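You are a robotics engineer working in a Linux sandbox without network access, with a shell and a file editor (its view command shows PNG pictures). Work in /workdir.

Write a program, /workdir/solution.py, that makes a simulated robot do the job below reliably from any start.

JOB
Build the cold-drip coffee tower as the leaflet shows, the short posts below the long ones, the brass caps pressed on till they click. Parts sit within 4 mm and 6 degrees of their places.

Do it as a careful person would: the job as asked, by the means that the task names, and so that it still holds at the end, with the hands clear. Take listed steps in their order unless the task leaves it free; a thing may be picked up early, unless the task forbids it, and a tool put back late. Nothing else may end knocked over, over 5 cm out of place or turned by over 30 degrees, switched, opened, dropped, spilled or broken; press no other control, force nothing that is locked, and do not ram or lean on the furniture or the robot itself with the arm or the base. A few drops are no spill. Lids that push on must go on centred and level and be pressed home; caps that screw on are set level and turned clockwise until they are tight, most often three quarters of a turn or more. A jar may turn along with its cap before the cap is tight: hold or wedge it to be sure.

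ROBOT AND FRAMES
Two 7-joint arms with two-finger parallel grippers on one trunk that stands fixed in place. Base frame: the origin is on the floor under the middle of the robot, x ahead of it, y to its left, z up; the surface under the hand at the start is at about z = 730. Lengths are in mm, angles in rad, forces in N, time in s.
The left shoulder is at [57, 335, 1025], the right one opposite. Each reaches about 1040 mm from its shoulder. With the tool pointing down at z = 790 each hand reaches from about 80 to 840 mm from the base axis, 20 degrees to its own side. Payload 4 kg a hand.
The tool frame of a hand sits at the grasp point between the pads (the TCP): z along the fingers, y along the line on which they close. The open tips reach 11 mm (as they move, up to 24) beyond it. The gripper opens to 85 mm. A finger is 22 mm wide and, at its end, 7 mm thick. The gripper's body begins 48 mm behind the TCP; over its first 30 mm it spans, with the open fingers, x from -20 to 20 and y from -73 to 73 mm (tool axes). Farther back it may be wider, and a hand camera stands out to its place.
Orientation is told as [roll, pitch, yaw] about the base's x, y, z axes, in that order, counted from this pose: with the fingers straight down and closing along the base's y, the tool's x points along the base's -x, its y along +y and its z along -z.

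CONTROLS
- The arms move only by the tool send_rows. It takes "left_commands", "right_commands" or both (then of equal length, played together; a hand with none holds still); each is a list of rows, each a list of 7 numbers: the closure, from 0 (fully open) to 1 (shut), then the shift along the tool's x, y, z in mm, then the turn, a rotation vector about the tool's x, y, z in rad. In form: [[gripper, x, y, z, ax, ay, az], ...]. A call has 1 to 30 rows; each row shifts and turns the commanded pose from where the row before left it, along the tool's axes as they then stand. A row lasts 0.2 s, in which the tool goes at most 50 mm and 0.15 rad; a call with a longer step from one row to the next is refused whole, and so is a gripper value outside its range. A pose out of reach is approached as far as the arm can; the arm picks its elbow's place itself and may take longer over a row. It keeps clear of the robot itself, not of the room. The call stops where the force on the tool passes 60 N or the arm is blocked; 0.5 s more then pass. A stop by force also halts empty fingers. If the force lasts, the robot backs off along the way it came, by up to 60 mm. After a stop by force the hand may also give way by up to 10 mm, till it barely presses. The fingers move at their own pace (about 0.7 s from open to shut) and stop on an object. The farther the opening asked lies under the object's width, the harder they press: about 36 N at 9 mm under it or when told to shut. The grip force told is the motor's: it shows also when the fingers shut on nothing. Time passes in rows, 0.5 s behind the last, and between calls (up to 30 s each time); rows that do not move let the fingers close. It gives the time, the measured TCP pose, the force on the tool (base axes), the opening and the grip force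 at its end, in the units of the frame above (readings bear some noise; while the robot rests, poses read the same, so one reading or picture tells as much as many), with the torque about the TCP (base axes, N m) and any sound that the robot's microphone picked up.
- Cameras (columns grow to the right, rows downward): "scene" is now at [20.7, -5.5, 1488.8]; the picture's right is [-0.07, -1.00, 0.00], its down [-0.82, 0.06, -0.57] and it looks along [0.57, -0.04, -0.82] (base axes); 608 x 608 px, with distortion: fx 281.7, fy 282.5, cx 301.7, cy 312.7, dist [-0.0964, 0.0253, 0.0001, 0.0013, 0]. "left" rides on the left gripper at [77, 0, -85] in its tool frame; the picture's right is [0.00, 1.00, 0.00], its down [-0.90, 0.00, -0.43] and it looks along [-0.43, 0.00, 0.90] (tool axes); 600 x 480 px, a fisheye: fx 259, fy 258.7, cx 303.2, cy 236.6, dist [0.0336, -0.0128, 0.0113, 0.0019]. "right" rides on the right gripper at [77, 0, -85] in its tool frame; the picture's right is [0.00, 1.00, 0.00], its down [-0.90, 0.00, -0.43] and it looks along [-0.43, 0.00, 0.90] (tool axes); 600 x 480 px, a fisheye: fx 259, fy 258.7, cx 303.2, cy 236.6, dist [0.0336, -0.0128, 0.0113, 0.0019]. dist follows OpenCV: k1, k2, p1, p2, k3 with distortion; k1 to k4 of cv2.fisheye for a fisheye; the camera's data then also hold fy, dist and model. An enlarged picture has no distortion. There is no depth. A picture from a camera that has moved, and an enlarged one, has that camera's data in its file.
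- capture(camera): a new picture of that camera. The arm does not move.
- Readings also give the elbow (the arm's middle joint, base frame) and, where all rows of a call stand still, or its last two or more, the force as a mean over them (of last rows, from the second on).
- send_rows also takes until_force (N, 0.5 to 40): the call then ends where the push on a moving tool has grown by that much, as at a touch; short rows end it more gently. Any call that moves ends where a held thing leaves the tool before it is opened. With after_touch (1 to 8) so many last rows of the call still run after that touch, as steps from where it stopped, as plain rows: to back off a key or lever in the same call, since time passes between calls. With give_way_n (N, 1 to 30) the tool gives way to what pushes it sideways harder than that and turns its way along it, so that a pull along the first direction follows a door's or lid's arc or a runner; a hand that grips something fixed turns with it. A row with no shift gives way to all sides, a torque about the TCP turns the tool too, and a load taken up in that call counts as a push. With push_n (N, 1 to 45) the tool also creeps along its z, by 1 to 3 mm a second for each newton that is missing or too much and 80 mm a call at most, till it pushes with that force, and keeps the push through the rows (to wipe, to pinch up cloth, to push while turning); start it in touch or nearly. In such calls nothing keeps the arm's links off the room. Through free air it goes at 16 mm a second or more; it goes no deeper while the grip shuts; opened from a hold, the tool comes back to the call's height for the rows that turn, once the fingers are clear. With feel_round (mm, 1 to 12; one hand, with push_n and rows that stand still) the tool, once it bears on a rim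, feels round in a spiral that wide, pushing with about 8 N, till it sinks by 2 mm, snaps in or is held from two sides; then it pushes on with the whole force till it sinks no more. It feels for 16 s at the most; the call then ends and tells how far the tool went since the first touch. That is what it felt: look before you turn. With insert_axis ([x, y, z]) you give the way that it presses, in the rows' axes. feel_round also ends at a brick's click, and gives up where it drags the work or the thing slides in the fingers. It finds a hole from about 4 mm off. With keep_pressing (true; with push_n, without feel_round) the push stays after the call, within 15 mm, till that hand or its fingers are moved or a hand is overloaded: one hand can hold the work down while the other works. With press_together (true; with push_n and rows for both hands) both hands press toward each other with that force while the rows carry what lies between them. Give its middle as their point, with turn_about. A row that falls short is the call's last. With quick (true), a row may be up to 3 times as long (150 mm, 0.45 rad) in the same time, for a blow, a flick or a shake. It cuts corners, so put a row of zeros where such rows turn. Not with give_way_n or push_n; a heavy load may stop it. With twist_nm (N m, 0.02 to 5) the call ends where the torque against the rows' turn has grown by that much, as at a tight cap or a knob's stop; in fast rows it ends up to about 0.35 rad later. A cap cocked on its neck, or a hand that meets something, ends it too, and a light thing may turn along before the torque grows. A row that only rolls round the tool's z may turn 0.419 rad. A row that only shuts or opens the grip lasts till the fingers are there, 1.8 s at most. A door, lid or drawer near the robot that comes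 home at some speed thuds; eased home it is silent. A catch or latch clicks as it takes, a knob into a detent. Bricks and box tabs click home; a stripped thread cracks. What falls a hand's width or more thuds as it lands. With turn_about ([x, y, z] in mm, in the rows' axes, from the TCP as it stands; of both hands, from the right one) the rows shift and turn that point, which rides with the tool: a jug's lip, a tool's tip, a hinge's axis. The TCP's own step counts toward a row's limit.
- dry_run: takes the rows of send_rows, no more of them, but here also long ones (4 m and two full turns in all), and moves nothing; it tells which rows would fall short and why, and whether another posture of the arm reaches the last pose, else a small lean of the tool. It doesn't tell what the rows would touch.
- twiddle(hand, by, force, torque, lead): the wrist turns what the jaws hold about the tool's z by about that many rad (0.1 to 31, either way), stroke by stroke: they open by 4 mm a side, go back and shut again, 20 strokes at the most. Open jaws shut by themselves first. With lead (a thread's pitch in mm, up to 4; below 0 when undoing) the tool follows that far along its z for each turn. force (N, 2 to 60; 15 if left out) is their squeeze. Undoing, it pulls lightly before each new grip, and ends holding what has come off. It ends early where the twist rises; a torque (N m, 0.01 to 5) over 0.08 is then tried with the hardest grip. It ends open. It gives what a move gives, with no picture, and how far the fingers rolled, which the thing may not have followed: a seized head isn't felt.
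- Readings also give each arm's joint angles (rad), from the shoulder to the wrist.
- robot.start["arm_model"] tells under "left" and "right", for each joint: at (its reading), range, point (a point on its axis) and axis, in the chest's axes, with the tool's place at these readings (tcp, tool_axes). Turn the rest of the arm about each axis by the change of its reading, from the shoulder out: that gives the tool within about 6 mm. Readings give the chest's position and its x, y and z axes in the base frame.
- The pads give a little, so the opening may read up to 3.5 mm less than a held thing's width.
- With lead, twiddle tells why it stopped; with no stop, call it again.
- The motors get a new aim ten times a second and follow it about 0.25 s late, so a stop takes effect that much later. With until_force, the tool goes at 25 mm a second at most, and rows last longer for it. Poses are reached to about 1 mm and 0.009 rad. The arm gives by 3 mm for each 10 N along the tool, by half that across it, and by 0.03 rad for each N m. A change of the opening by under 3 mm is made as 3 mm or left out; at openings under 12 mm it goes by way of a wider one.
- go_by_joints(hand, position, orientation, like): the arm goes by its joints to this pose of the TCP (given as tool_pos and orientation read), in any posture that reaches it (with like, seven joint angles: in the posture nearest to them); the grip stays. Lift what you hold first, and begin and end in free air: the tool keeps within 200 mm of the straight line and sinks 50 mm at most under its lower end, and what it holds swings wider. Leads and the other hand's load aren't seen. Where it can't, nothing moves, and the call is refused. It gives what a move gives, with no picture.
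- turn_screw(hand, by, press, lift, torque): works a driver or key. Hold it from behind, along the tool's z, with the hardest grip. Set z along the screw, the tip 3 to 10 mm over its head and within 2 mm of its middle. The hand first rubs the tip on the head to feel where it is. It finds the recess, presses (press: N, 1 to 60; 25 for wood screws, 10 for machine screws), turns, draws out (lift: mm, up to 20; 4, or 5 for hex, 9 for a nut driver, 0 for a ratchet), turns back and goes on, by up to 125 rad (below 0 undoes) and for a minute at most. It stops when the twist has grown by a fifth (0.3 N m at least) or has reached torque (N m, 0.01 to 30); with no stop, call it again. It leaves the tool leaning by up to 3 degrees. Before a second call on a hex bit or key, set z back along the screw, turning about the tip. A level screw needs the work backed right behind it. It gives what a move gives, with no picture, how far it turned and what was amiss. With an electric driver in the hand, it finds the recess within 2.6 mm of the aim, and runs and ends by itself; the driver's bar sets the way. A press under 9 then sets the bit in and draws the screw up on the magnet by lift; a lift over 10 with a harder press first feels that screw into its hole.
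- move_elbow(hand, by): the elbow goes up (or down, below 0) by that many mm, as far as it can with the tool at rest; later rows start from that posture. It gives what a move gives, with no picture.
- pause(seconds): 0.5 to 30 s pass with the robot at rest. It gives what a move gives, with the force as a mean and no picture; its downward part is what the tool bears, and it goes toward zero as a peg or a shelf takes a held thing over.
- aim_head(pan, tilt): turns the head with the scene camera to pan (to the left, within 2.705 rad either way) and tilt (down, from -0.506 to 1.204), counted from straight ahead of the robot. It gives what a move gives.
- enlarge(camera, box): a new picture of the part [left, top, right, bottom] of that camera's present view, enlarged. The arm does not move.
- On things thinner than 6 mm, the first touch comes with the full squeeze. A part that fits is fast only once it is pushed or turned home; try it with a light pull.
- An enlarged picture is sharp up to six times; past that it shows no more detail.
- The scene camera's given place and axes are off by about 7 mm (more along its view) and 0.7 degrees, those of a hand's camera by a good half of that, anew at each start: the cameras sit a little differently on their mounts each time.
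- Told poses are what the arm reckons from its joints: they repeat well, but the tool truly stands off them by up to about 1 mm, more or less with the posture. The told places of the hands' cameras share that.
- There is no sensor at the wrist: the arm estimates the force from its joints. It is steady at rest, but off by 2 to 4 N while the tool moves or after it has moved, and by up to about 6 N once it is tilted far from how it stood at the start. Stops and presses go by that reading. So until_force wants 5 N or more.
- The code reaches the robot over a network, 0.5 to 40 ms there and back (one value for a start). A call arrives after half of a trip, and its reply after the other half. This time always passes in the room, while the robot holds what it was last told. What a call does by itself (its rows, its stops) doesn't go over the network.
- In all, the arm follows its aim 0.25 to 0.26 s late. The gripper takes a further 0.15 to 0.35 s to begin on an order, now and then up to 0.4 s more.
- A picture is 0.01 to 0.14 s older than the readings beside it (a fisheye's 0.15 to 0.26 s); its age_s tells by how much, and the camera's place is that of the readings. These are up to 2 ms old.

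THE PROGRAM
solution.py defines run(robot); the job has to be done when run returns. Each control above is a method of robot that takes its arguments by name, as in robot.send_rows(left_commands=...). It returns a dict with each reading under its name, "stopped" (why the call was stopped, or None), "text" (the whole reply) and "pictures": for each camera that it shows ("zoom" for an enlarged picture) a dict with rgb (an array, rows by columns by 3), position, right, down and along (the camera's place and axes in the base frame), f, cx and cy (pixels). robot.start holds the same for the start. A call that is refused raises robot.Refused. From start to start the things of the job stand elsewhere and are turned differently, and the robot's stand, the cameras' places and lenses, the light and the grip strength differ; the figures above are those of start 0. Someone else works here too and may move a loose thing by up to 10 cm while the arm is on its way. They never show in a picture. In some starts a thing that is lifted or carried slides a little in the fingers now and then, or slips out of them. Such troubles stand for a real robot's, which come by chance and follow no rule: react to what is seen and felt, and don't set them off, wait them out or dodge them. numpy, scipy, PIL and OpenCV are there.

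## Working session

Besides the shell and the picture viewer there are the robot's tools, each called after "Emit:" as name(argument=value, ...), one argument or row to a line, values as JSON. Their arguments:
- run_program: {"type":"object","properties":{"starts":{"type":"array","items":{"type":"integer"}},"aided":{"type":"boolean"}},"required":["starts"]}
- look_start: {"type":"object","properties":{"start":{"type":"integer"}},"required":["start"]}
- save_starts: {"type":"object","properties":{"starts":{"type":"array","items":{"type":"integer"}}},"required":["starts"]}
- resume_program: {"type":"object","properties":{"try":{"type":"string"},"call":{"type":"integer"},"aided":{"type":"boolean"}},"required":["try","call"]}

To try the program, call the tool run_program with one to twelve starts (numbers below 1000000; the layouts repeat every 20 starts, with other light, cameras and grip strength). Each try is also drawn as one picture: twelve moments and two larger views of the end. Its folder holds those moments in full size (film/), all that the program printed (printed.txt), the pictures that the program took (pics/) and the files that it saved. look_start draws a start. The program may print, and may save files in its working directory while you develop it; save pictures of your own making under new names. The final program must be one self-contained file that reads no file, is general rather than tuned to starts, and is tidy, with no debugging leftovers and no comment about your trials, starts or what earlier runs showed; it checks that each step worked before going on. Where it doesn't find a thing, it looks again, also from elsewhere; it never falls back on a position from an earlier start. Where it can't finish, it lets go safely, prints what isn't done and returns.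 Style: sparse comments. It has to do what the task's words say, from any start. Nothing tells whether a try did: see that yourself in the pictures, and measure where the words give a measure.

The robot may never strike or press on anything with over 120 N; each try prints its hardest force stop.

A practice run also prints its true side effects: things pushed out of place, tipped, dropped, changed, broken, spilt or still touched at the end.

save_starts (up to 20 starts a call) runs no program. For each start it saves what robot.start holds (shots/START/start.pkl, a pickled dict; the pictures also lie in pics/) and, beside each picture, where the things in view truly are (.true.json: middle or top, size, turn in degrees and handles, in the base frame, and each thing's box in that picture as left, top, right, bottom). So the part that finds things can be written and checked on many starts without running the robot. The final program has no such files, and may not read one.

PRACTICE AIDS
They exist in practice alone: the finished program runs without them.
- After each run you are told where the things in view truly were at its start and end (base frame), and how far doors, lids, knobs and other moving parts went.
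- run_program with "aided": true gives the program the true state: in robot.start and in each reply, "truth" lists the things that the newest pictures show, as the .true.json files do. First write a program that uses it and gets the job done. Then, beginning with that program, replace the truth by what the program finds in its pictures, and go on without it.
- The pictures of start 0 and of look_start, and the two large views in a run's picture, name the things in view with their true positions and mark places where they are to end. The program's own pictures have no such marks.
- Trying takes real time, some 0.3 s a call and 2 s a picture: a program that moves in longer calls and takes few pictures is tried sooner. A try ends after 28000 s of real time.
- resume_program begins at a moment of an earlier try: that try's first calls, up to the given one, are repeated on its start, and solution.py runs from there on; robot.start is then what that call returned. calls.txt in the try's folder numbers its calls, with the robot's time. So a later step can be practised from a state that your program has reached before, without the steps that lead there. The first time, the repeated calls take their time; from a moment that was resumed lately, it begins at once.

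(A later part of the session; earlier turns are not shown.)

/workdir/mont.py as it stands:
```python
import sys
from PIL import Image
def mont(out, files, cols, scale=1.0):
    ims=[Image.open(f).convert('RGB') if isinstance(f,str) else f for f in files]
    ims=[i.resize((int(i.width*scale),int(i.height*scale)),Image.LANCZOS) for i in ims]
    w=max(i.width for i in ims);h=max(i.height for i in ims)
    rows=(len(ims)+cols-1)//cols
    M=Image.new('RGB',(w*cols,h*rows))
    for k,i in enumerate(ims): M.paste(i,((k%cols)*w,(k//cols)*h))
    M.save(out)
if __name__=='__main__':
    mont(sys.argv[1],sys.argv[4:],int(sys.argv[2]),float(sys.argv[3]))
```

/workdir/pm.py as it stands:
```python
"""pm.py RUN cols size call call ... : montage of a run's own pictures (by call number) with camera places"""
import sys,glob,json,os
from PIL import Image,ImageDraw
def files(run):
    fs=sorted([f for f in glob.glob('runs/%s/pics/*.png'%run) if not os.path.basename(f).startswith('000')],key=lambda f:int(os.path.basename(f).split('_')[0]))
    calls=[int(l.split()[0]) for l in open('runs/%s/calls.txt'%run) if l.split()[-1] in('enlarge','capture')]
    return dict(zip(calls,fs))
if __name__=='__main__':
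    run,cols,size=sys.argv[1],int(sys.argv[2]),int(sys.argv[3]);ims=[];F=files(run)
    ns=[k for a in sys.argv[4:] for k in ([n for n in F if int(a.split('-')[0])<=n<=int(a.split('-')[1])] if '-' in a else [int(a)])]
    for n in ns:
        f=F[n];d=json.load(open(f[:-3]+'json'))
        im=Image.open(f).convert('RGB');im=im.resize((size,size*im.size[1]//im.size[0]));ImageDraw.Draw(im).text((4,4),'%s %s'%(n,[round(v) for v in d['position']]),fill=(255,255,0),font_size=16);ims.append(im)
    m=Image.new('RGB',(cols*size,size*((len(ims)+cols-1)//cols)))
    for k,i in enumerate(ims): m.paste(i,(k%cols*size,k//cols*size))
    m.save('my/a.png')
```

View /workdir/my/a.png

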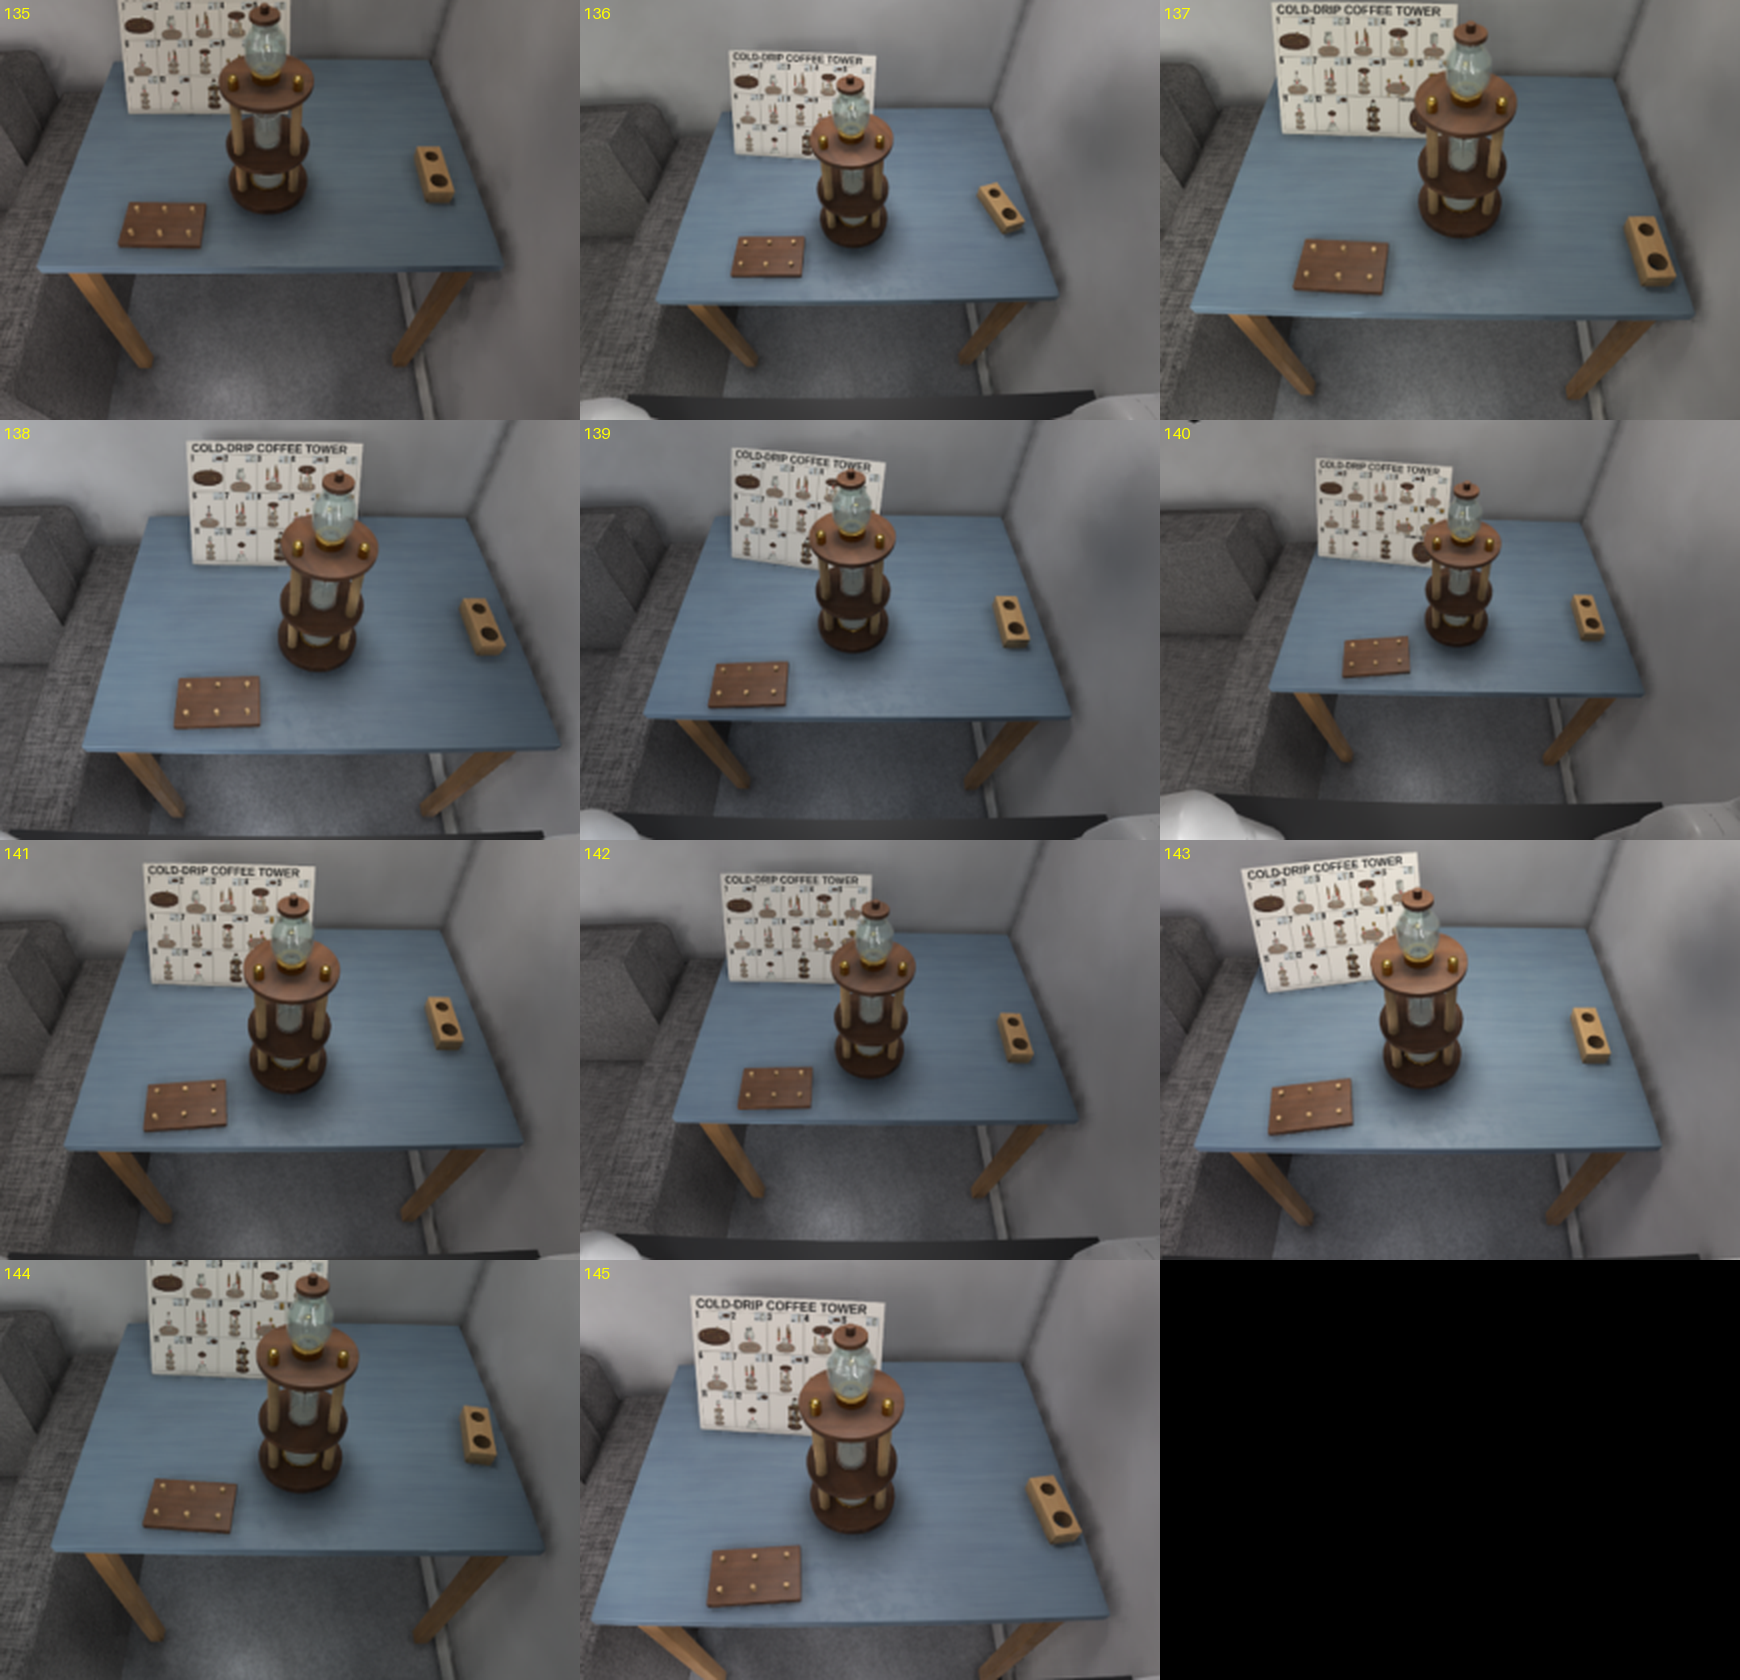

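```bash
cd /workdir; sed -n 95,243p src/2_arm.py; cat src/8_surveying.py
```

```text
    return places, np.array([54, 54, 54, 58, 64, 54, 50, 50, 54.0])


class Obstacles:
    """Boxes, cylinders (each a pose and sizes) and balls that a moving arm keeps clear of."""

    def __init__(self, boxes=(), cylinders=(), balls=np.zeros((0, 4))):
        self.boxes, self.cylinders, self.balls = list(boxes), list(cylinders), balls

    def distance(self, points, reach=145):
        shape, points = points.shape[:-1], points.reshape(-1, 3).astype(np.float32)
        best = np.full(len(points), reach, np.float32)
        for frame, half in self.boxes:
            over = np.abs(carry(inverse(frame).astype(np.float32), points)) - np.float32(half)
            best = np.minimum(best, np.linalg.norm(np.maximum(over, 0), axis=1) + np.minimum(over.max(1), 0))
        for frame, radius, low, high in self.cylinders:
            middle = frame[:3, 3] + frame[:3, 2] * (low + high) / 2
            offset = points - middle.astype(np.float32)
            square = np.einsum('ij,ij->i', offset, offset)
            near = np.flatnonzero(square < (np.hypot(radius, (high - low) / 2) + reach) ** 2)
            z = offset[near] @ frame[:3, 2]
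            side, end = np.sqrt(np.maximum(square[near] - z * z, 0)) - radius, np.abs(z) - (high - low) / 2
            gap = np.hypot(np.maximum(side, 0), np.maximum(end, 0)) + np.minimum(np.maximum(side, end), 0)
            best[near] = np.minimum(best[near], gap)
        for ball in self.balls.astype(np.float32):
            offset = points - ball[:3]
            best = np.minimum(best, np.sqrt(np.einsum('ij,ij->i', offset, offset)) - ball[3])
        return best.reshape(shape)

    def hand_clearance(self, tools, balls):
        return (self.distance(carry(tools, balls[:, :3])) - balls[:, 3]).min(-1)

    def link_clearance(self, joints):
        places, radii = link_balls(joints)
        return (self.distance(places) - radii).min(-1)

    def clearance(self, side, q, balls):
        tools, joints = forward(side, q)
        return np.minimum(self.hand_clearance(tools, balls), self.link_clearance(joints))


class Passage:
    """Judges straight joint moves between two postures; near these, it asks for little more room than they have."""
    SWEEP = np.array([70, 70, 50, 50, 30, 30, 10])

    def __init__(self, side, ends, balls, obstacles):
        self.side, self.ends, self.balls, self.obstacles = side, ends, balls, obstacles
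        self.end_room, self.end_places = obstacles.clearance(side, ends, balls), self.places(ends)

    def places(self, q):
        return forward(self.side, q)[0][:, :3, 3]

    def steps(self, a, b):
        return np.linspace(a, b, int(np.abs(b - a) @ self.SWEEP) + 3)

    def allows(self, q, margin):
        away = np.linalg.norm(self.places(q)[:, None] - self.end_places, axis=-1)
        needed = np.minimum(margin, (self.end_room - 1.5 + margin / 170 * away).min(-1))
        return self.obstacles.clearance(self.side, q, self.balls) >= needed

    def is_free(self, a, b, margin):
        q = self.steps(a, b)
        return all(self.allows(q[k::4], margin).all() for k in range(min(4, len(q))))

    def reach(self, a, b, margin):
        """How far a move gets; it ends well short of what stops it."""
        q = self.steps(a, b)
        for k in range(0, len(q), 16):
            free = self.allows(q[k:k + 16], margin)
            if not free.all():
                return q[int(0.7 * (k + free.argmin()))]
        return b

    def shortest(self, extra, margin, laden):
        """The best route by way of some extra postures, or None; a load is kept low and on a short way."""
        nodes = np.vstack([self.ends, extra[self.allows(extra, margin)]])
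        cost = np.abs(nodes[:, None] - nodes).max(-1) + 0.1 * np.abs(nodes[:, None] - nodes).sum(-1) + 0.3
        places = self.places(nodes)
        cost += laden * (0.004 * np.maximum(places[:, 2] - self.end_places[:, 2].max(), 0)
                         + 0.004 * np.linalg.norm(places[:, None] - places, axis=-1))
        heap, done = [(0.0, 0.0, [0])], set()
        while heap:
            _, spent, path = heapq.heappop(heap)
            last = path[-1]
            if last in done or (len(path) > 1 and not self.is_free(nodes[path[-2]], nodes[last], margin)):
                continue
            if last == 1:
                return list(nodes[path])
            done.add(last)
            for k in set(range(len(nodes))) - done:
                heapq.heappush(heap, (spent + cost[last, k] + cost[k, 1], spent + cost[last, k], path + [k]))

    def explore(self, targets, margin):
        """A route from two trees that grow from the ends toward the targets and each other, or None."""
        trees = [[[end]] for end in self.ends]

        def grow(tree, target):
            path = tree[np.argmin(np.abs([path[-1] - target for path in tree]) @ self.SWEEP)]
            tip = self.reach(path[-1], target, margin)
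            if np.abs(tip - path[-1]).max() > 0.02:
                path = path + [tip]
                tree.append(path)
            return path

        for k, target in enumerate(targets):
            first = grow(trees[k % 2], target)
            second = grow(trees[1 - k % 2], first[-1])
            if np.allclose(first[-1], second[-1]):
                return second + first[-2::-1] if k % 2 else first + second[-2::-1]


def find_route(side, start, goal, balls, obstacles, rest, laden):
    """Postures from start to goal whose straight joint moves keep clear of the obstacles."""
    passage, rng = Passage(side, np.array([start, goal]), balls, obstacles), np.random.default_rng(0)

    def scatter(count, spread):
        blend = start + rng.random((count, 1)) * (goal - start)
        lifted = blend + rng.random((count, 1)) * (rest - blend) * [0.3, 1, 0.3, 0.5, 0, 0.3, 0]
        q = np.clip(lifted + rng.normal(0, spread, (count, 7)) * rng.random((count, 1)) ** 0.5, *(JOINT_LIMITS * 0.97))
        q[:, 3] = np.clip(q[:, 3], 0.4, 2.3)
        return q

    def tightened(route, margin):
        along = np.vstack([np.linspace(a, b, 12, endpoint=False) for a, b in zip(route, route[1:])])
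        some = np.vstack([rng.choice(along, 50), rng.choice(route[1:-1], 70)])
        pull, blend = 0.7 * rng.random((120, 1)), start + rng.random((120, 1)) * (goal - start)
        some += pull * (blend - some) + rng.normal(0, 0.06, some.shape)
        return passage.shortest(np.vstack([along[4::4], some]), margin, laden) or route

    if passage.is_free(start, goal, 25):
        return [start, goal]
    for margin, count in ((25, 150), (20, 200)):
        if route := passage.shortest(scatter(count, 0.15), margin, laden):
            return tightened(route, margin) if laden and len(route) > 2 else route
    for margin in (20, 12, 6):
        if route := passage.explore(scatter(600, 0.7), margin):
            return tightened(route, margin) if len(route) > 2 else route
    raise Trouble('no clear way for the arm')


def short_legs(side, a, b):
    """Splits a joint move till the tool stays near the straight line of each leg."""
    places = forward(side, np.linspace(a, b, 15))[0][:, :3, 3]
    sag = min(places[0, 2], places[-1, 2]) - places[:, 2].min()
    if sag < 25 and np.linalg.norm(places - np.linspace(places[0], places[-1], 15), axis=1).max() < 100:
        return [b]
    return short_legs(side, a, (a + b) / 2) + short_legs(side, (a + b) / 2, b)


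# ---------------------------------------------------------------- surveying

# The views of the base that calibrate a hand's camera: change of heading, lean, spin, distance.
CALIBRATION_VIEWS = [(0, 0.55, 1, 230), (0, 0.35, 1, 130), (0, 0.3, 0.5, 150), (0, 0.3, 1.5, 150), (-0.6, 0.65, 1, 150)]
HAND_CAMERA_SIGMAS = np.array([3, 3, 6, 0.006, 0.006, 0.006])
SCENE_CAMERA_SIGMAS = np.array([7, 7, 20, 0.012, 0.012, 0.012])


def align(picture, fix, anchors, guesses):
    """The fix of the head's camera that brings measured parts, which it shows near the guesses, onto their places."""
    for _ in range(5):
        view, sightings = View(picture, fix), []
        for part in anchors:
            seen, fit = settle(Part(part.shape, guesses[part]), view, 5, [], (3, 3, 6, 0, 0, 0.05))
            if fit > 0.5:
                sightings.append((view, part, turned_like(seen, part.frame)))
        if not sightings:
            break
        fix, _, error = calibrate(sightings, SCENE_CAMERA_SIGMAS, 0.01)
        guesses = {part: part.frame for part in anchors}
        if error < 0.12 and len(sightings) == len(anchors):
            break
    return fix


class Surveyor:
    """Calibrates the cameras and keeps the room's contents up to date."""

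    def __init__(self, link, room, arms):
        self.link, self.room, self.arms = link, room, arms
        self.scene_fix, self.overview = np.zeros(6), None

    def scene_view(self):
        """The whole table with the arms out of the way, joined from enlargements by the head's camera."""
        for arm in self.arms:
            arm.park()
        self.link.call('aim_head', pan=0, tilt=0.92)
        time.sleep(0.5)
        self.overview = self.link.capture('scene')
        whole = View(self.overview, self.scene_fix)
        if self.room.table is None:
            self.room.furnish(whole)
        frame, (deep, wide) = self.room.table
        corners = [(x, y, z) for x in (-deep, 0.7 * deep) for y in (-wide, wide) for z in (0, 60)]
        pixels = whole.project(carry(frame, np.array(corners)))
        size, low, high = 0.44 * whole.picture['f'], pixels.min(0) - 4, pixels.max(0) + 4
        u, v = (np.linspace(a + size / 2, b - size / 2, int((b - a) / (0.92 * size)) + 1) for a, b in zip(low, high))
        return View(stitch([self.link.enlarge('scene', np.array([a, b]), size) for a in u for b in v]), self.scene_fix)

    @staticmethod
    def face(arm, target, swing, lean, spin, distance, clearance=45):
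        """Points the hand at a target from a distance, or from higher up if need be; tells whether it could."""
        x, y = target[:2] - [59, arm.side * 335]
        axes = leaning(np.arctan2(y, x) + arm.side * swing, lean, spin * np.pi)
        tools, obstacles = raised(backed(pose(target, axes), distance), np.arange(0, 150, 15.0)), arm.obstacles()
        cost, q = arm.postures(tools[:, None], obstacles)
        usable = (cost < 12) & (obstacles.hand_clearance(tools, arm.balls()) > clearance)
        if usable.any():
            arm.travel(q[usable.argmax(), 0])
        return usable.any()

    def calibrate_hand(self, arm):
        """Finds how the hand's camera sits from views of the base and the shelves, and gives the parts so measured."""
        room, base, sightings = self.room, self.room.base, []
        for stance in CALIBRATION_VIEWS:
            if not self.face(arm, base.frame[:3, 3] + 40 * UP, *stance, clearance=45 if sightings else 75):
                continue
            for part in room.standing():
                if part.shape.flat and unit(part.middle - arm.tool[:3, 3]) @ (arm.tool @ arm.mount)[:3, 2] > 0.55:
                    known = any(part is s[1] for s in sightings)
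                    view = arm.look(surround(part, 15 if known else 35), settle=part is base)
                    measure, reach = (settle, 15) if known else (locate, 40)
                    frame, fit = measure(part, view, reach, room.standing(part), (3, 3, 3, 0.01, 0.01, 0.05))
                    if fit > 0.6:
                        part.frame = part.frame if known else pose([*frame[:2, 3], TABLE_Z], turn(2, yaw_of(frame)))
                        sightings.append((view, part, frame))
                    elif part is base and sum(s[1] is base for s in sightings) < 3:
                        raise Trouble('the base is not where it was')
        if sum(s[1] is base for s in sightings) < 3:
            raise Trouble(f'the {arm.name} camera did not get enough views of the base')
        fix, frames, error = calibrate(sightings, HAND_CAMERA_SIGMAS, 10)
        if error > 0.5:
            raise Trouble(f'the views of the {arm.name} camera do not agree')
        arm.fix, arm.calibrated = fix, True
        for part, frame in frames.items():
            room.put(part, frame)
        return list(frames)

    def calibrate_scene(self, anchors, first_frames):
        """Finds how the head's camera sits from parts that a hand has measured, and takes stock afresh."""
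        room, picture = self.room, self.scene_view().picture
        self.scene_fix = align(picture, self.scene_fix, anchors, first_frames)
        for part in room.standing(*anchors):
            part.frame, part.lost = None, True
        room.furnish(View(self.overview, self.scene_fix))
        room.take_stock(View(picture, self.scene_fix))

    def get_ready(self):
        left, right = self.arms
        self.find_base()
        if not left.calibrated:
            first_frames = {part: part.frame for part in self.room.standing()}
            self.calibrate_scene(self.calibrate_hand(left), first_frames)
        self.calibrate_hand(right)

    def survey(self, wanted):
        """Looks the table over again, and through the hands' cameras while a wanted part stays lost."""
        self.room.hunches = {}
        self.room.take_stock(self.scene_view())
        frame, (deep, wide) = self.room.table
        spots = list(carry(frame, np.array([(x * deep, y * wide, 0) for x in (-0.6, 0.1) for y in (-0.65, 0, 0.65)])))
        spots = [p.middle * [1, 1, 0] + TABLE_Z * UP for p in wanted if p.lost and p.frame is not None] + spots
        for spot in spots:
            for arm in sorted(self.arms, key=lambda arm: -arm.side * spot[1]):
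                if any(p.lost for p in wanted) and not arm.load and self.face(arm, spot, 0, 0.6, 1, 270, clearance=75):
                    self.room.take_stock(arm.look(), recheck=False)

    def find_base(self):
        self.survey([self.room.base])
        if self.room.base.lost:
            raise Trouble('the base is nowhere to be seen')

    def hunt(self, part):
        """Searches for a lost part; if no view shows it, looks closely where it fell and at the likeliest spot."""
        last = part.frame
        self.survey([part])
        guesses = [self.room.hunches[part][1]] if part in self.room.hunches else []
        if part.taken:
            guesses.insert(0, raised(last, TABLE_Z + part.shape.radius / 2 - part.shape.lowest(last)))
        for guess in guesses:
            if part.lost:
                self.room.put(part, guess, rough=True)
                with suppress(Trouble):
                    self.inspect(part)
        if part.lost:
            part.frame = last

    def vantages(self, part):
        """Costs, arms, postures and lines of sight for the places from which a hand can look at a part."""
        axes = np.array([leaning(heading, lean) for heading in SPINS[::2] for lean in (0.2, 0.6, 0.9, 1.15)])
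        tools = np.concatenate([backed(pose(part.middle, axes), distance + part.shape.size) for distance in (85, 160)])
        probes, others = carry(part.frame, part.shape.balls()[:, :3]), self.room.standing(part)
        for arm in self.arms:
            obstacles, eyes = arm.obstacles(), (tools @ arm.mount)[:, :3, 3]
            cost, q = arm.postures(tools[:, None], obstacles)
            cost[obstacles.hand_clearance(tools, hand_balls(FULL_GAP)) < 35] = np.inf
            for k in np.flatnonzero(cost < 14):
                covered, sight = hidden(probes[::1 + len(probes) // 20], eyes[k], others).mean(), eyes[k] - part.middle
                yield cost[k] + 30 * covered + np.linalg.norm(sight) / 40, arm, q[k, 0], unit(sight)

    def inspect(self, part):
        """Measures a roughly known part in close views from three sides."""
        options, views, sights = list(self.vantages(part)), [], []
        frame_points = part.middle + (part.shape.size + 35) * np.vstack([np.eye(3), -np.eye(3)])

        def burden(option):
            cost, arm, posture, sight = option
            sameness = sum(max(0, 0.8 - np.linalg.norm(sight - earlier)) for earlier in sights)
            return cost + 1.5 * np.abs(posture - arm.q).max() + 60 * sameness

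        for _ in range(3 if options else 0):
            _, arm, posture, sight = min(options, key=burden)
            arm.travel(posture)
            arm.open_to(FULL_GAP)
            views.append(arm.look(frame_points))
            sights.append(sight)
        others = self.room.standing(part)
        self.room.confirm(part, *pin_down(part, views, others, self.room.obstacles(part)) if views else (None, 0))

    def measure_base(self):
        """Finds the base, and with it the tower, in a close view by an empty hand."""
        base, tower = self.room.base, self.room.tower()
        others = [p for p in self.room.standing(base) if not (p.built and p.shape is SHORT_POST)]
        for arm in [arm for arm in self.arms if not arm.load]:
            for lean, distance in ((0.8, 200), (1.05, 230), (0.55, 230)):
                if self.face(arm, base.frame[:3, 3] + 40 * UP, 0, lean, 1, distance):
                    frame, fit = locate(tower, arm.look(surround(tower, 35)), 30, others)
                    if fit > 0.5:
                        return self.room.put(base, frame)
        raise Trouble('the base is not where it was')
```

```bash
cd /workdir; cmp solution.py old/src13/solution.py && echo "clean src13"; df -h . | tail -1
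```

```text
clean src13
/dev/vda        252G   11G   71G  14% /
```

Emit:
run_program(
  starts=[147,148,149,150,151,152,153,154],
)

```text
start 147: the program ran to its end; ended at 1121 s after 536 calls; force stops 0; side effects: none; picture: runs/043_start147/film.png
truly, at the start (base frame, mm): tower base middle [590.0, 5.0, 749.0], turned -90.0 degrees; glass carafe middle [432.0, -24.0, 773.0], turned 113.0 degrees; short post middle [454.0, 295.0, 808.0], turned -91.0 degrees; short post middle [454.0, 235.0, 808.0], turned -91.0 degrees; short post middle [453.0, 175.0, 808.0], turned -91.0 degrees; round shelf middle [679.0, 274.0, 736.0], turned 2.0 degrees; long post middle [514.0, 294.0, 828.0], turned -91.0 degrees; long post middle [514.0, 234.0, 828.0], turned -91.0 degrees; long post middle [513.0, 174.0, 828.0], turned -91.0 degrees; round shelf middle [711.0, -228.0, 736.0], turned 21.0 degrees; glass cylinder middle [440.0, -243.0, 775.0], turned -162.0 degrees; coffee filter middle [453.0, -123.0, 772.0], turned 61.0 degrees; drip valve middle [598.0, -403.0, 760.0], turned -88.0 degrees; water flask middle [672.0, -400.0, 811.0], turned -88.0 degrees; flask stopper middle [524.0, -238.0, 745.0], turned -60.0 degrees; brass cap middle [641.0, 149.0, 739.0], turned 89.0 degrees
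truly, at the end (base frame, mm): tower base middle [590.0, 5.0, 749.0], turned -90.0 degrees; glass carafe middle [590.0, 6.0, 793.0], turned 98.0 degrees; short post middle [558.0, -51.0, 814.0], turned -148.0 degrees; short post middle [558.0, 60.0, 814.0], turned -153.0 degrees; short post middle [654.0, 4.0, 814.0], turned -134.0 degrees; round shelf middle [590.0, 5.0, 1008.0], turned -90.0 degrees; long post middle [558.0, -51.0, 946.0], turned -108.0 degrees; long post middle [558.0, 60.0, 946.0], turned -134.0 degrees; long post middle [654.0, 5.0, 946.0], turned -78.0 degrees; round shelf middle [591.0, 5.0, 856.0], turned 30.0 degrees; glass cylinder middle [590.0, 6.0, 895.0], turned 168.0 degrees; coffee filter middle [589.0, 5.0, 909.0], turned 46.0 degrees; drip valve middle [590.0, 5.0, 1006.0], turned 5.0 degrees; water flask middle [590.0, 4.0, 1073.0], turned 32.0 degrees; flask stopper middle [589.0, 4.0, 1135.0], turned -123.0 degrees; brass cap middle [654.0, 5.0, 1028.0], turned 107.0 degrees
The tower is built.

start 148: the program ran to its end; ended at 1073 s after 502 calls; force stops 0; side effects: none; picture: runs/043_start148/film.png
truly, at the start (base frame, mm): tower base middle [490.0, 5.0, 749.0], turned -90.0 degrees; glass carafe middle [316.0, 73.0, 773.0], turned 29.0 degrees; short post middle [355.0, 280.0, 808.0], turned -90.0 degrees; short post middle [355.0, 220.0, 808.0], turned -90.0 degrees; short post middle [355.0, 160.0, 808.0], turned -90.0 degrees; round shelf middle [555.0, 220.0, 736.0], turned -75.0 degrees; long post middle [415.0, 280.0, 828.0], turned -90.0 degrees; long post middle [415.0, 220.0, 828.0], turned -90.0 degrees; long post middle [415.0, 160.0, 828.0], turned -90.0 degrees; round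 shelf middle [551.0, -201.0, 736.0], turned -93.0 degrees; glass cylinder middle [339.0, -230.0, 775.0], turned -161.0 degrees; coffee filter middle [406.0, -144.0, 772.0], turned 128.0 degrees; drip valve middle [546.0, -410.0, 760.0], turned -69.0 degrees; water flask middle [615.0, -384.0, 811.0], turned -69.0 degrees; flask stopper middle [405.0, -375.0, 745.0], turned -142.0 degrees; brass cap middle [512.0, 390.0, 739.0], turned -168.0 degrees
truly, at the end (base frame, mm): tower base middle [491.0, 5.0, 749.0], turned -90.0 degrees; glass carafe middle [492.0, 5.0, 793.0], turned 1.0 degrees; short post middle [459.0, 61.0, 814.0], turned -168.0 degrees; short post middle [459.0, -50.0, 814.0], turned 122.0 degrees; short post middle [555.0, 5.0, 814.0], turned -133.0 degrees; round shelf middle [492.0, 5.0, 856.0], turned -90.0 degrees; long post middle [459.0, 60.0, 946.0], turned -93.0 degrees; long post middle [459.0, -50.0, 946.0], turned 137.0 degrees; long post middle [555.0, 6.0, 946.0], turned -93.0 degrees; round shelf middle [491.0, 6.0, 1008.0], turned -90.0 degrees; glass cylinder middle [492.0, 5.0, 895.0], turned 152.0 degrees; coffee filter middle [493.0, 5.0, 909.0], turned 127.0 degrees; drip valve middle [491.0, 5.0, 1006.0], turned 24.0 degrees; water flask middle [490.0, 5.0, 1073.0], turned 68.0 degrees; flask stopper middle [490.0, 5.0, 1135.0], turned 38.0 degrees; brass cap middle [459.0, -50.0, 1028.0], turned 119.0 degrees
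The tower is built.

start 149: the program ran to its end; ended at 1139 s after 554 calls; force stops 0; side effects: none; picture: runs/043_start149/film.png
truly, at the start (base frame, mm): tower base middle [690.0, -45.0, 749.0], turned -90.0 degrees; glass carafe middle [538.0, -37.0, 773.0], turned -23.0 degrees; short post middle [551.0, 230.0, 808.0], turned -89.0 degrees; short post middle [552.0, 170.0, 808.0], turned -89.0 degrees; short post middle [554.0, 110.0, 808.0], turned -89.0 degrees; round shelf middle [765.0, 180.0, 736.0], turned -75.0 degrees; long post middle [611.0, 231.0, 828.0], turned -89.0 degrees; long post middle [612.0, 171.0, 828.0], turned -89.0 degrees; long post middle [614.0, 111.0, 828.0], turned -89.0 degrees; round shelf middle [794.0, -244.0, 736.0], turned -92.0 degrees; glass cylinder middle [568.0, -338.0, 775.0], turned -95.0 degrees; coffee filter middle [545.0, -160.0, 772.0], turned -42.0 degrees; drip valve middle [651.0, -450.0, 760.0], turned -92.0 degrees; water flask middle [725.0, -452.0, 811.0], turned -92.0 degrees; flask stopper middle [533.0, -438.0, 745.0], turned -121.0 degrees; brass cap middle [523.0, 384.0, 739.0], turned -162.0 degrees
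truly, at the end (base frame, mm): tower base middle [690.0, -45.0, 749.0], turned -90.0 degrees; glass carafe middle [690.0, -45.0, 793.0], turned -23.0 degrees; short post middle [658.0, -101.0, 814.0], turned -134.0 degrees; short post middle [658.0, 10.0, 814.0], turned -161.0 degrees; short post middle [754.0, -46.0, 814.0], turned -134.0 degrees; round shelf middle [690.0, -45.0, 1008.0], turned -90.0 degrees; long post middle [658.0, -101.0, 946.0], turned -91.0 degrees; long post middle [658.0, 10.0, 946.0], turned -151.0 degrees; long post middle [754.0, -45.0, 946.0], turned -146.0 degrees; round shelf middle [690.0, -45.0, 856.0], turned -90.0 degrees; glass cylinder middle [690.0, -46.0, 895.0], turned -32.0 degrees; coffee filter middle [691.0, -46.0, 909.0], turned -58.0 degrees; drip valve middle [691.0, -46.0, 1006.0], turned -14.0 degrees; water flask middle [691.0, -46.0, 1073.0], turned -16.0 degrees; flask stopper middle [691.0, -46.0, 1135.0], turned 27.0 degrees; brass cap middle [658.0, 10.0, 1028.0], turned 94.0 degrees
Trouble: the round shelf does not sit in the fingers as it should.
The tower is built.

start 150: the program ran to its end; ended at 1112 s after 507 calls; force stops 0; side effects: none; picture: runs/043_start150/film.png
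truly, at the start (base frame, mm): tower base middle [682.0, -99.0, 749.0], turned -87.0 degrees; glass carafe middle [458.0, -93.0, 773.0], turned 69.0 degrees; short post middle [439.0, 175.0, 808.0], turned -99.0 degrees; short post middle [430.0, 115.0, 808.0], turned -99.0 degrees; short post middle [420.0, 56.0, 808.0], turned -99.0 degrees; round shelf middle [670.0, 116.0, 736.0], turned -87.0 degrees; long post middle [498.0, 165.0, 828.0], turned -99.0 degrees; long post middle [489.0, 106.0, 828.0], turned -99.0 degrees; long post middle [480.0, 47.0, 828.0], turned -99.0 degrees; round shelf middle [687.0, -337.0, 736.0], turned -89.0 degrees; glass cylinder middle [543.0, -248.0, 775.0], turned -60.0 degrees; coffee filter middle [536.0, -354.0, 772.0], turned 48.0 degrees; drip valve middle [446.0, -367.0, 754.0], turned 18.0 degrees; water flask middle [637.0, -465.0, 811.0], turned -90.0 degrees; flask stopper middle [523.0, -555.0, 745.0], turned -22.0 degrees; brass cap middle [527.0, 246.0, 739.0], turned 153.0 degrees
truly, at the end (base frame, mm): tower base middle [682.0, -100.0, 749.0], turned -87.0 degrees; glass carafe middle [681.0, -99.0, 793.0], turned 30.0 degrees; short post middle [746.0, -96.0, 814.0], turned -26.0 degrees; short post middle [653.0, -157.0, 814.0], turned -131.0 degrees; short post middle [648.0, -46.0, 814.0], turned -129.0 degrees; round shelf middle [682.0, -100.0, 1008.0], turned -87.0 degrees; long post middle [746.0, -96.0, 946.0], turned -71.0 degrees; long post middle [653.0, -157.0, 946.0], turned -89.0 degrees; long post middle [647.0, -46.0, 946.0], turned -71.0 degrees; round shelf middle [682.0, -99.0, 856.0], turned -87.0 degrees; glass cylinder middle [682.0, -99.0, 895.0], turned -89.0 degrees; coffee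 filter middle [683.0, -100.0, 909.0], turned 49.0 degrees; drip valve middle [682.0, -100.0, 1006.0], turned -160.0 degrees; water flask middle [681.0, -100.0, 1073.0], turned 3.0 degrees; flask stopper middle [681.0, -100.0, 1135.0], turned 58.0 degrees; brass cap middle [653.0, -157.0, 1028.0], turned 116.0 degrees
The tower is built.

start 151: the program ran to its end; ended at 1014 s after 480 calls; force stops 0; side effects: none; picture: runs/043_start151/film.png
truly, at the start (base frame, mm): tower base middle [649.0, 7.0, 749.0], turned -86.0 degrees; glass carafe middle [572.0, -170.0, 773.0], turned -98.0 degrees; short post middle [532.0, 288.0, 808.0], turned -89.0 degrees; short post middle [533.0, 228.0, 808.0], turned -89.0 degrees; short post middle [535.0, 168.0, 808.0], turned -89.0 degrees; round shelf middle [765.0, 245.0, 736.0], turned -77.0 degrees; long post middle [592.0, 289.0, 828.0], turned -89.0 degrees; long post middle [593.0, 229.0, 828.0], turned -89.0 degrees; long post middle [595.0, 169.0, 828.0], turned -89.0 degrees; round shelf middle [774.0, -228.0, 736.0], turned -178.0 degrees; glass cylinder middle [615.0, -292.0, 775.0], turned -93.0 degrees; coffee filter middle [519.0, -264.0, 772.0], turned -70.0 degrees; drip valve middle [689.0, -395.0, 760.0], turned -95.0 degrees; water flask middle [763.0, -401.0, 811.0], turned -95.0 degrees; flask stopper middle [569.0, -401.0, 745.0], turned -57.0 degrees; brass cap middle [649.0, 438.0, 739.0], turned -160.0 degrees
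truly, at the end (base frame, mm): tower base middle [649.0, 7.0, 749.0], turned -86.0 degrees; glass carafe middle [649.0, 7.0, 793.0], turned -51.0 degrees; short post middle [613.0, 59.0, 814.0], turned -102.0 degrees; short post middle [622.0, -51.0, 814.0], turned 140.0 degrees; short post middle [713.0, 12.0, 814.0], turned -130.0 degrees; round shelf middle [649.0, 7.0, 1008.0], turned -86.0 degrees; long post middle [613.0, 59.0, 946.0], turned -102.0 degrees; long post middle [621.0, -51.0, 946.0], turned -143.0 degrees; long post middle [713.0, 12.0, 946.0], turned -145.0 degrees; round shelf middle [649.0, 7.0, 856.0], turned -85.0 degrees; glass cylinder middle [649.0, 7.0, 895.0], turned -44.0 degrees; coffee filter middle [650.0, 7.0, 909.0], turned -127.0 degrees; drip valve middle [650.0, 6.0, 1006.0], turned 15.0 degrees; water flask middle [649.0, 6.0, 1073.0], turned -17.0 degrees; flask stopper middle [649.0, 6.0, 1135.0], turned 70.0 degrees; brass cap middle [621.0, -51.0, 1028.0], turned 169.0 degrees
The tower is built.

start 152: the program ran to its end; ended at 1231 s after 566 calls; force stops 0; side effects: none; picture: runs/043_start152/film.png
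truly, at the start (base frame, mm): tower base middle [590.0, 5.0, 749.0], turned -90.0 degrees; glass carafe middle [535.0, -236.0, 773.0], turned 111.0 degrees; short post middle [416.0, 308.0, 808.0], turned -85.0 degrees; short post middle [421.0, 249.0, 808.0], turned -85.0 degrees; short post middle [427.0, 189.0, 808.0], turned -85.0 degrees; round shelf middle [635.0, 240.0, 736.0], turned -87.0 degrees; long post middle [476.0, 314.0, 828.0], turned -85.0 degrees; long post middle [481.0, 254.0, 828.0], turned -85.0 degrees; long post middle [487.0, 194.0, 828.0], turned -85.0 degrees; round shelf middle [692.0, -193.0, 736.0], turned 9.0 degrees; glass cylinder middle [448.0, -134.0, 775.0], turned 16.0 degrees; coffee filter middle [457.0, -330.0, 772.0], turned -158.0 degrees; drip valve middle [735.0, -376.0, 754.0], turned 169.0 degrees; water flask middle [636.0, -370.0, 811.0], turned -90.0 degrees; flask stopper middle [446.0, -427.0, 745.0], turned -153.0 degrees; brass cap middle [630.0, 389.0, 739.0], turned -111.0 degrees
truly, at the end (base frame, mm): tower base middle [590.0, 5.0, 749.0], turned -90.0 degrees; glass carafe middle [590.0, 5.0, 793.0], turned 96.0 degrees; short post middle [558.0, -51.0, 814.0], turned 107.0 degrees; short post middle [558.0, 60.0, 814.0], turned -150.0 degrees; short post middle [654.0, 5.0, 814.0], turned -133.0 degrees; round shelf middle [590.0, 5.0, 1008.0], turned 30.0 degrees; long post middle [558.0, -51.0, 946.0], turned -103.0 degrees; long post middle [559.0, 60.0, 946.0], turned -133.0 degrees; long post middle [654.0, 5.0, 946.0], turned -60.0 degrees; round shelf middle [590.0, 5.0, 856.0], turned 30.0 degrees; glass cylinder middle [591.0, 5.0, 895.0], turned -14.0 degrees; coffee filter middle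 [591.0, 4.0, 909.0], turned -86.0 degrees; drip valve middle [590.0, 6.0, 1006.0], turned 103.0 degrees; water flask middle [590.0, 6.0, 1073.0], turned 27.0 degrees; flask stopper middle [590.0, 6.0, 1135.0], turned -18.0 degrees; brass cap middle [654.0, 5.0, 1028.0], turned 90.0 degrees
The tower is built.

start 153: the program ran to its end; ended at 1469 s after 658 calls; force stops 0; side effects: none; picture: runs/043_start153/film.png
truly, at the start (base frame, mm): tower base middle [651.0, -3.0, 749.0], turned -92.0 degrees; glass carafe middle [466.0, -149.0, 773.0], turned 106.0 degrees; short post middle [485.0, 281.0, 808.0], turned -91.0 degrees; short post middle [484.0, 221.0, 808.0], turned -91.0 degrees; short post middle [483.0, 161.0, 808.0], turned -91.0 degrees; round shelf middle [684.0, 220.0, 736.0], turned -80.0 degrees; long post middle [545.0, 281.0, 828.0], turned -91.0 degrees; long post middle [544.0, 221.0, 828.0], turned -91.0 degrees; long post middle [543.0, 161.0, 828.0], turned -91.0 degrees; round shelf middle [681.0, -212.0, 736.0], turned -88.0 degrees; glass cylinder middle [541.0, -254.0, 775.0], turned 63.0 degrees; coffee filter middle [507.0, -43.0, 772.0], turned 153.0 degrees; drip valve middle [530.0, -372.0, 754.0], turned 14.0 degrees; water flask middle [781.0, -412.0, 811.0], turned -112.0 degrees; flask stopper middle [431.0, -392.0, 745.0], turned 19.0 degrees; brass cap middle [702.0, 438.0, 739.0], turned 74.0 degrees
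truly, at the end (base frame, mm): tower base middle [651.0, -3.0, 749.0], turned -92.0 degrees; glass carafe middle [651.0, -2.0, 793.0], turned 87.0 degrees; short post middle [617.0, -57.0, 814.0], turned -151.0 degrees; short post middle [621.0, 53.0, 814.0], turned -165.0 degrees; short post middle [715.0, -5.0, 814.0], turned -125.0 degrees; round shelf middle [651.0, -3.0, 856.0], turned 28.0 degrees; long post middle [617.0, -57.0, 946.0], turned -108.0 degrees; long post middle [621.0, 53.0, 946.0], turned -140.0 degrees; long post middle [714.0, -6.0, 946.0], turned -35.0 degrees; round shelf middle [651.0, -3.0, 1008.0], turned -92.0 degrees; glass cylinder middle [651.0, -2.0, 895.0], turned 163.0 degrees; coffee filter middle [650.0, -2.0, 909.0], turned 134.0 degrees; drip valve middle [650.0, -3.0, 1006.0], turned 72.0 degrees; water flask middle [650.0, -2.0, 1073.0], turned -13.0 degrees; flask stopper middle [650.0, -2.0, 1135.0], turned 167.0 degrees; brass cap middle [714.0, -6.0, 1028.0], turned 95.0 degrees
Trouble: the brass cap slipped out of the fingers.
Trouble: the drip valve is not where it was.
The tower is built.

start 154: the program ran to its end; ended at 1517 s after 663 calls; force stops 0; side effects: none; picture: runs/043_start154/film.png
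truly, at the start (base frame, mm): tower base middle [640.0, 5.0, 749.0], turned -90.0 degrees; glass carafe middle [562.0, -236.0, 773.0], turned 66.0 degrees; short post middle [505.0, 280.0, 808.0], turned -90.0 degrees; short post middle [505.0, 220.0, 808.0], turned -90.0 degrees; short post middle [505.0, 160.0, 808.0], turned -90.0 degrees; round shelf middle [695.0, 243.0, 736.0], turned -86.0 degrees; long post middle [565.0, 280.0, 828.0], turned -90.0 degrees; long post middle [565.0, 220.0, 828.0], turned -90.0 degrees; long post middle [565.0, 160.0, 828.0], turned -90.0 degrees; round shelf middle [722.0, -186.0, 736.0], turned -179.0 degrees; glass cylinder middle [450.0, -7.0, 775.0], turned 37.0 degrees; coffee filter middle [463.0, -173.0, 772.0], turned -32.0 degrees; drip valve middle [639.0, -367.0, 760.0], turned -117.0 degrees; water flask middle [705.0, -400.0, 811.0], turned -117.0 degrees; flask stopper middle [506.0, -382.0, 745.0], turned -80.0 degrees; brass cap middle [549.0, 338.0, 739.0], turned 101.0 degrees
truly, at the end (base frame, mm): tower base middle [640.0, 5.0, 749.0], turned -90.0 degrees; glass carafe middle [641.0, 5.0, 793.0], turned 96.0 degrees; short post middle [609.0, -51.0, 814.0], turned -153.0 degrees; short post middle [608.0, 60.0, 814.0], turned -152.0 degrees; short post middle [704.0, 5.0, 814.0], turned -123.0 degrees; round shelf middle [640.0, 5.0, 1008.0], turned 30.0 degrees; long post middle [609.0, -51.0, 946.0], turned -108.0 degrees; long post middle [608.0, 60.0, 946.0], turned -148.0 degrees; long post middle [704.0, 5.0, 946.0], turned -47.0 degrees; round shelf middle [641.0, 5.0, 856.0], turned 150.0 degrees; glass cylinder middle [641.0, 6.0, 895.0], turned 23.0 degrees; coffee filter middle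 [640.0, 6.0, 909.0], turned -49.0 degrees; drip valve middle [641.0, 5.0, 1006.0], turned -18.0 degrees; water flask middle [641.0, 5.0, 1073.0], turned -26.0 degrees; flask stopper middle [641.0, 5.0, 1135.0], turned -36.0 degrees; brass cap middle [608.0, 60.0, 1028.0], turned 73.0 degrees
Trouble: the glass carafe is not where it was.
Trouble: the flask stopper slipped out of the fingers.
Trouble: the flask stopper slipped out of the fingers.
The tower is built.
```

```bash
cd /workdir; python - <<'E'
from pm import files
from PIL import Image,ImageDraw
import glob
ims=[]
for r in range(147,155):
    f=sorted(glob.glob(f'runs/043_start{r}/film/*'))[-1]
    row=Image.new('RGB',(960,300))
    row.paste(Image.open(f).convert('RGB').crop((200,85,470,310)).resize((360,300),Image.LANCZOS),(0,0))
    F=files(f'043_start{r}');ks=sorted(F)
    for j,k in enumerate((ks[-4],ks[-1])):
        row.paste(Image.open(F[k]).convert('RGB').resize((300,300)),(360+300*j,0))
    ImageDraw.Draw(row).text((3,3),f'{r}',fill=(255,255,0),font_size=16);ims.append(row)
from mont import mont
mont('my/a.png',ims,2)
E
cmp solution.py runs/043_start154/solution.py && cmp solution.py runs/042_start135/solution.py && echo "same file as tried"
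grep -nE "open\(|pickle|truth|np\.load|imread|imwrite|\.save\(|TODO|start [0-9]|run [0-9]" solution.py; grep -n "print(" solution.py; grep -nE "^(import|from) " solution.py; python -m pyflakes solution.py 2>&1 | head; grep -c "slipped out" runs/04[23]_*/printed.txt | tr '\n' ' '
```

```text
same file as tried
2275:            print(f'Trouble: {trouble}.')
2283:        print('The tower is built.')
2285:        print(f'Stopped: {trouble}. Not in place:', ', '.join(step.shape.name for step in STEPS[builder.done:]))
2:import heapq
3:import re
4:import time
5:from contextlib import suppress
6:from dataclasses import dataclass, field, replace
7:from functools import cache, partial
8:from itertools import product
10:import cv2
11:import numpy as np
12:from scipy.optimize import least_squares
13:from scipy.spatial.transform import Rotation
python3.13: No module named pyflakes
runs/042_start135/printed.txt:0 runs/042_start136/printed.txt:1 runs/042_start137/printed.txt:0 runs/042_start138/printed.txt:1 runs/042_start139/printed.txt:0 runs/042_start140/printed.txt:1 runs/042_start141/printed.txt:0 runs/042_start142/printed.txt:0 runs/042_start143/printed.txt:0 runs/042_start144/printed.txt:0 runs/042_start145/printed.txt:2 runs/042_start146/printed.txt:2 runs/043_start147/printed.txt:0 runs/043_start148/printed.txt:0 runs/043_start149/printed.txt:0 runs/043_start150/printed.txt:0 runs/043_start151/printed.txt:0 runs/043_start152/printed.txt:0 runs/043_start153/printed.txt:1 runs/043_start154/printed.txt:2 
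```

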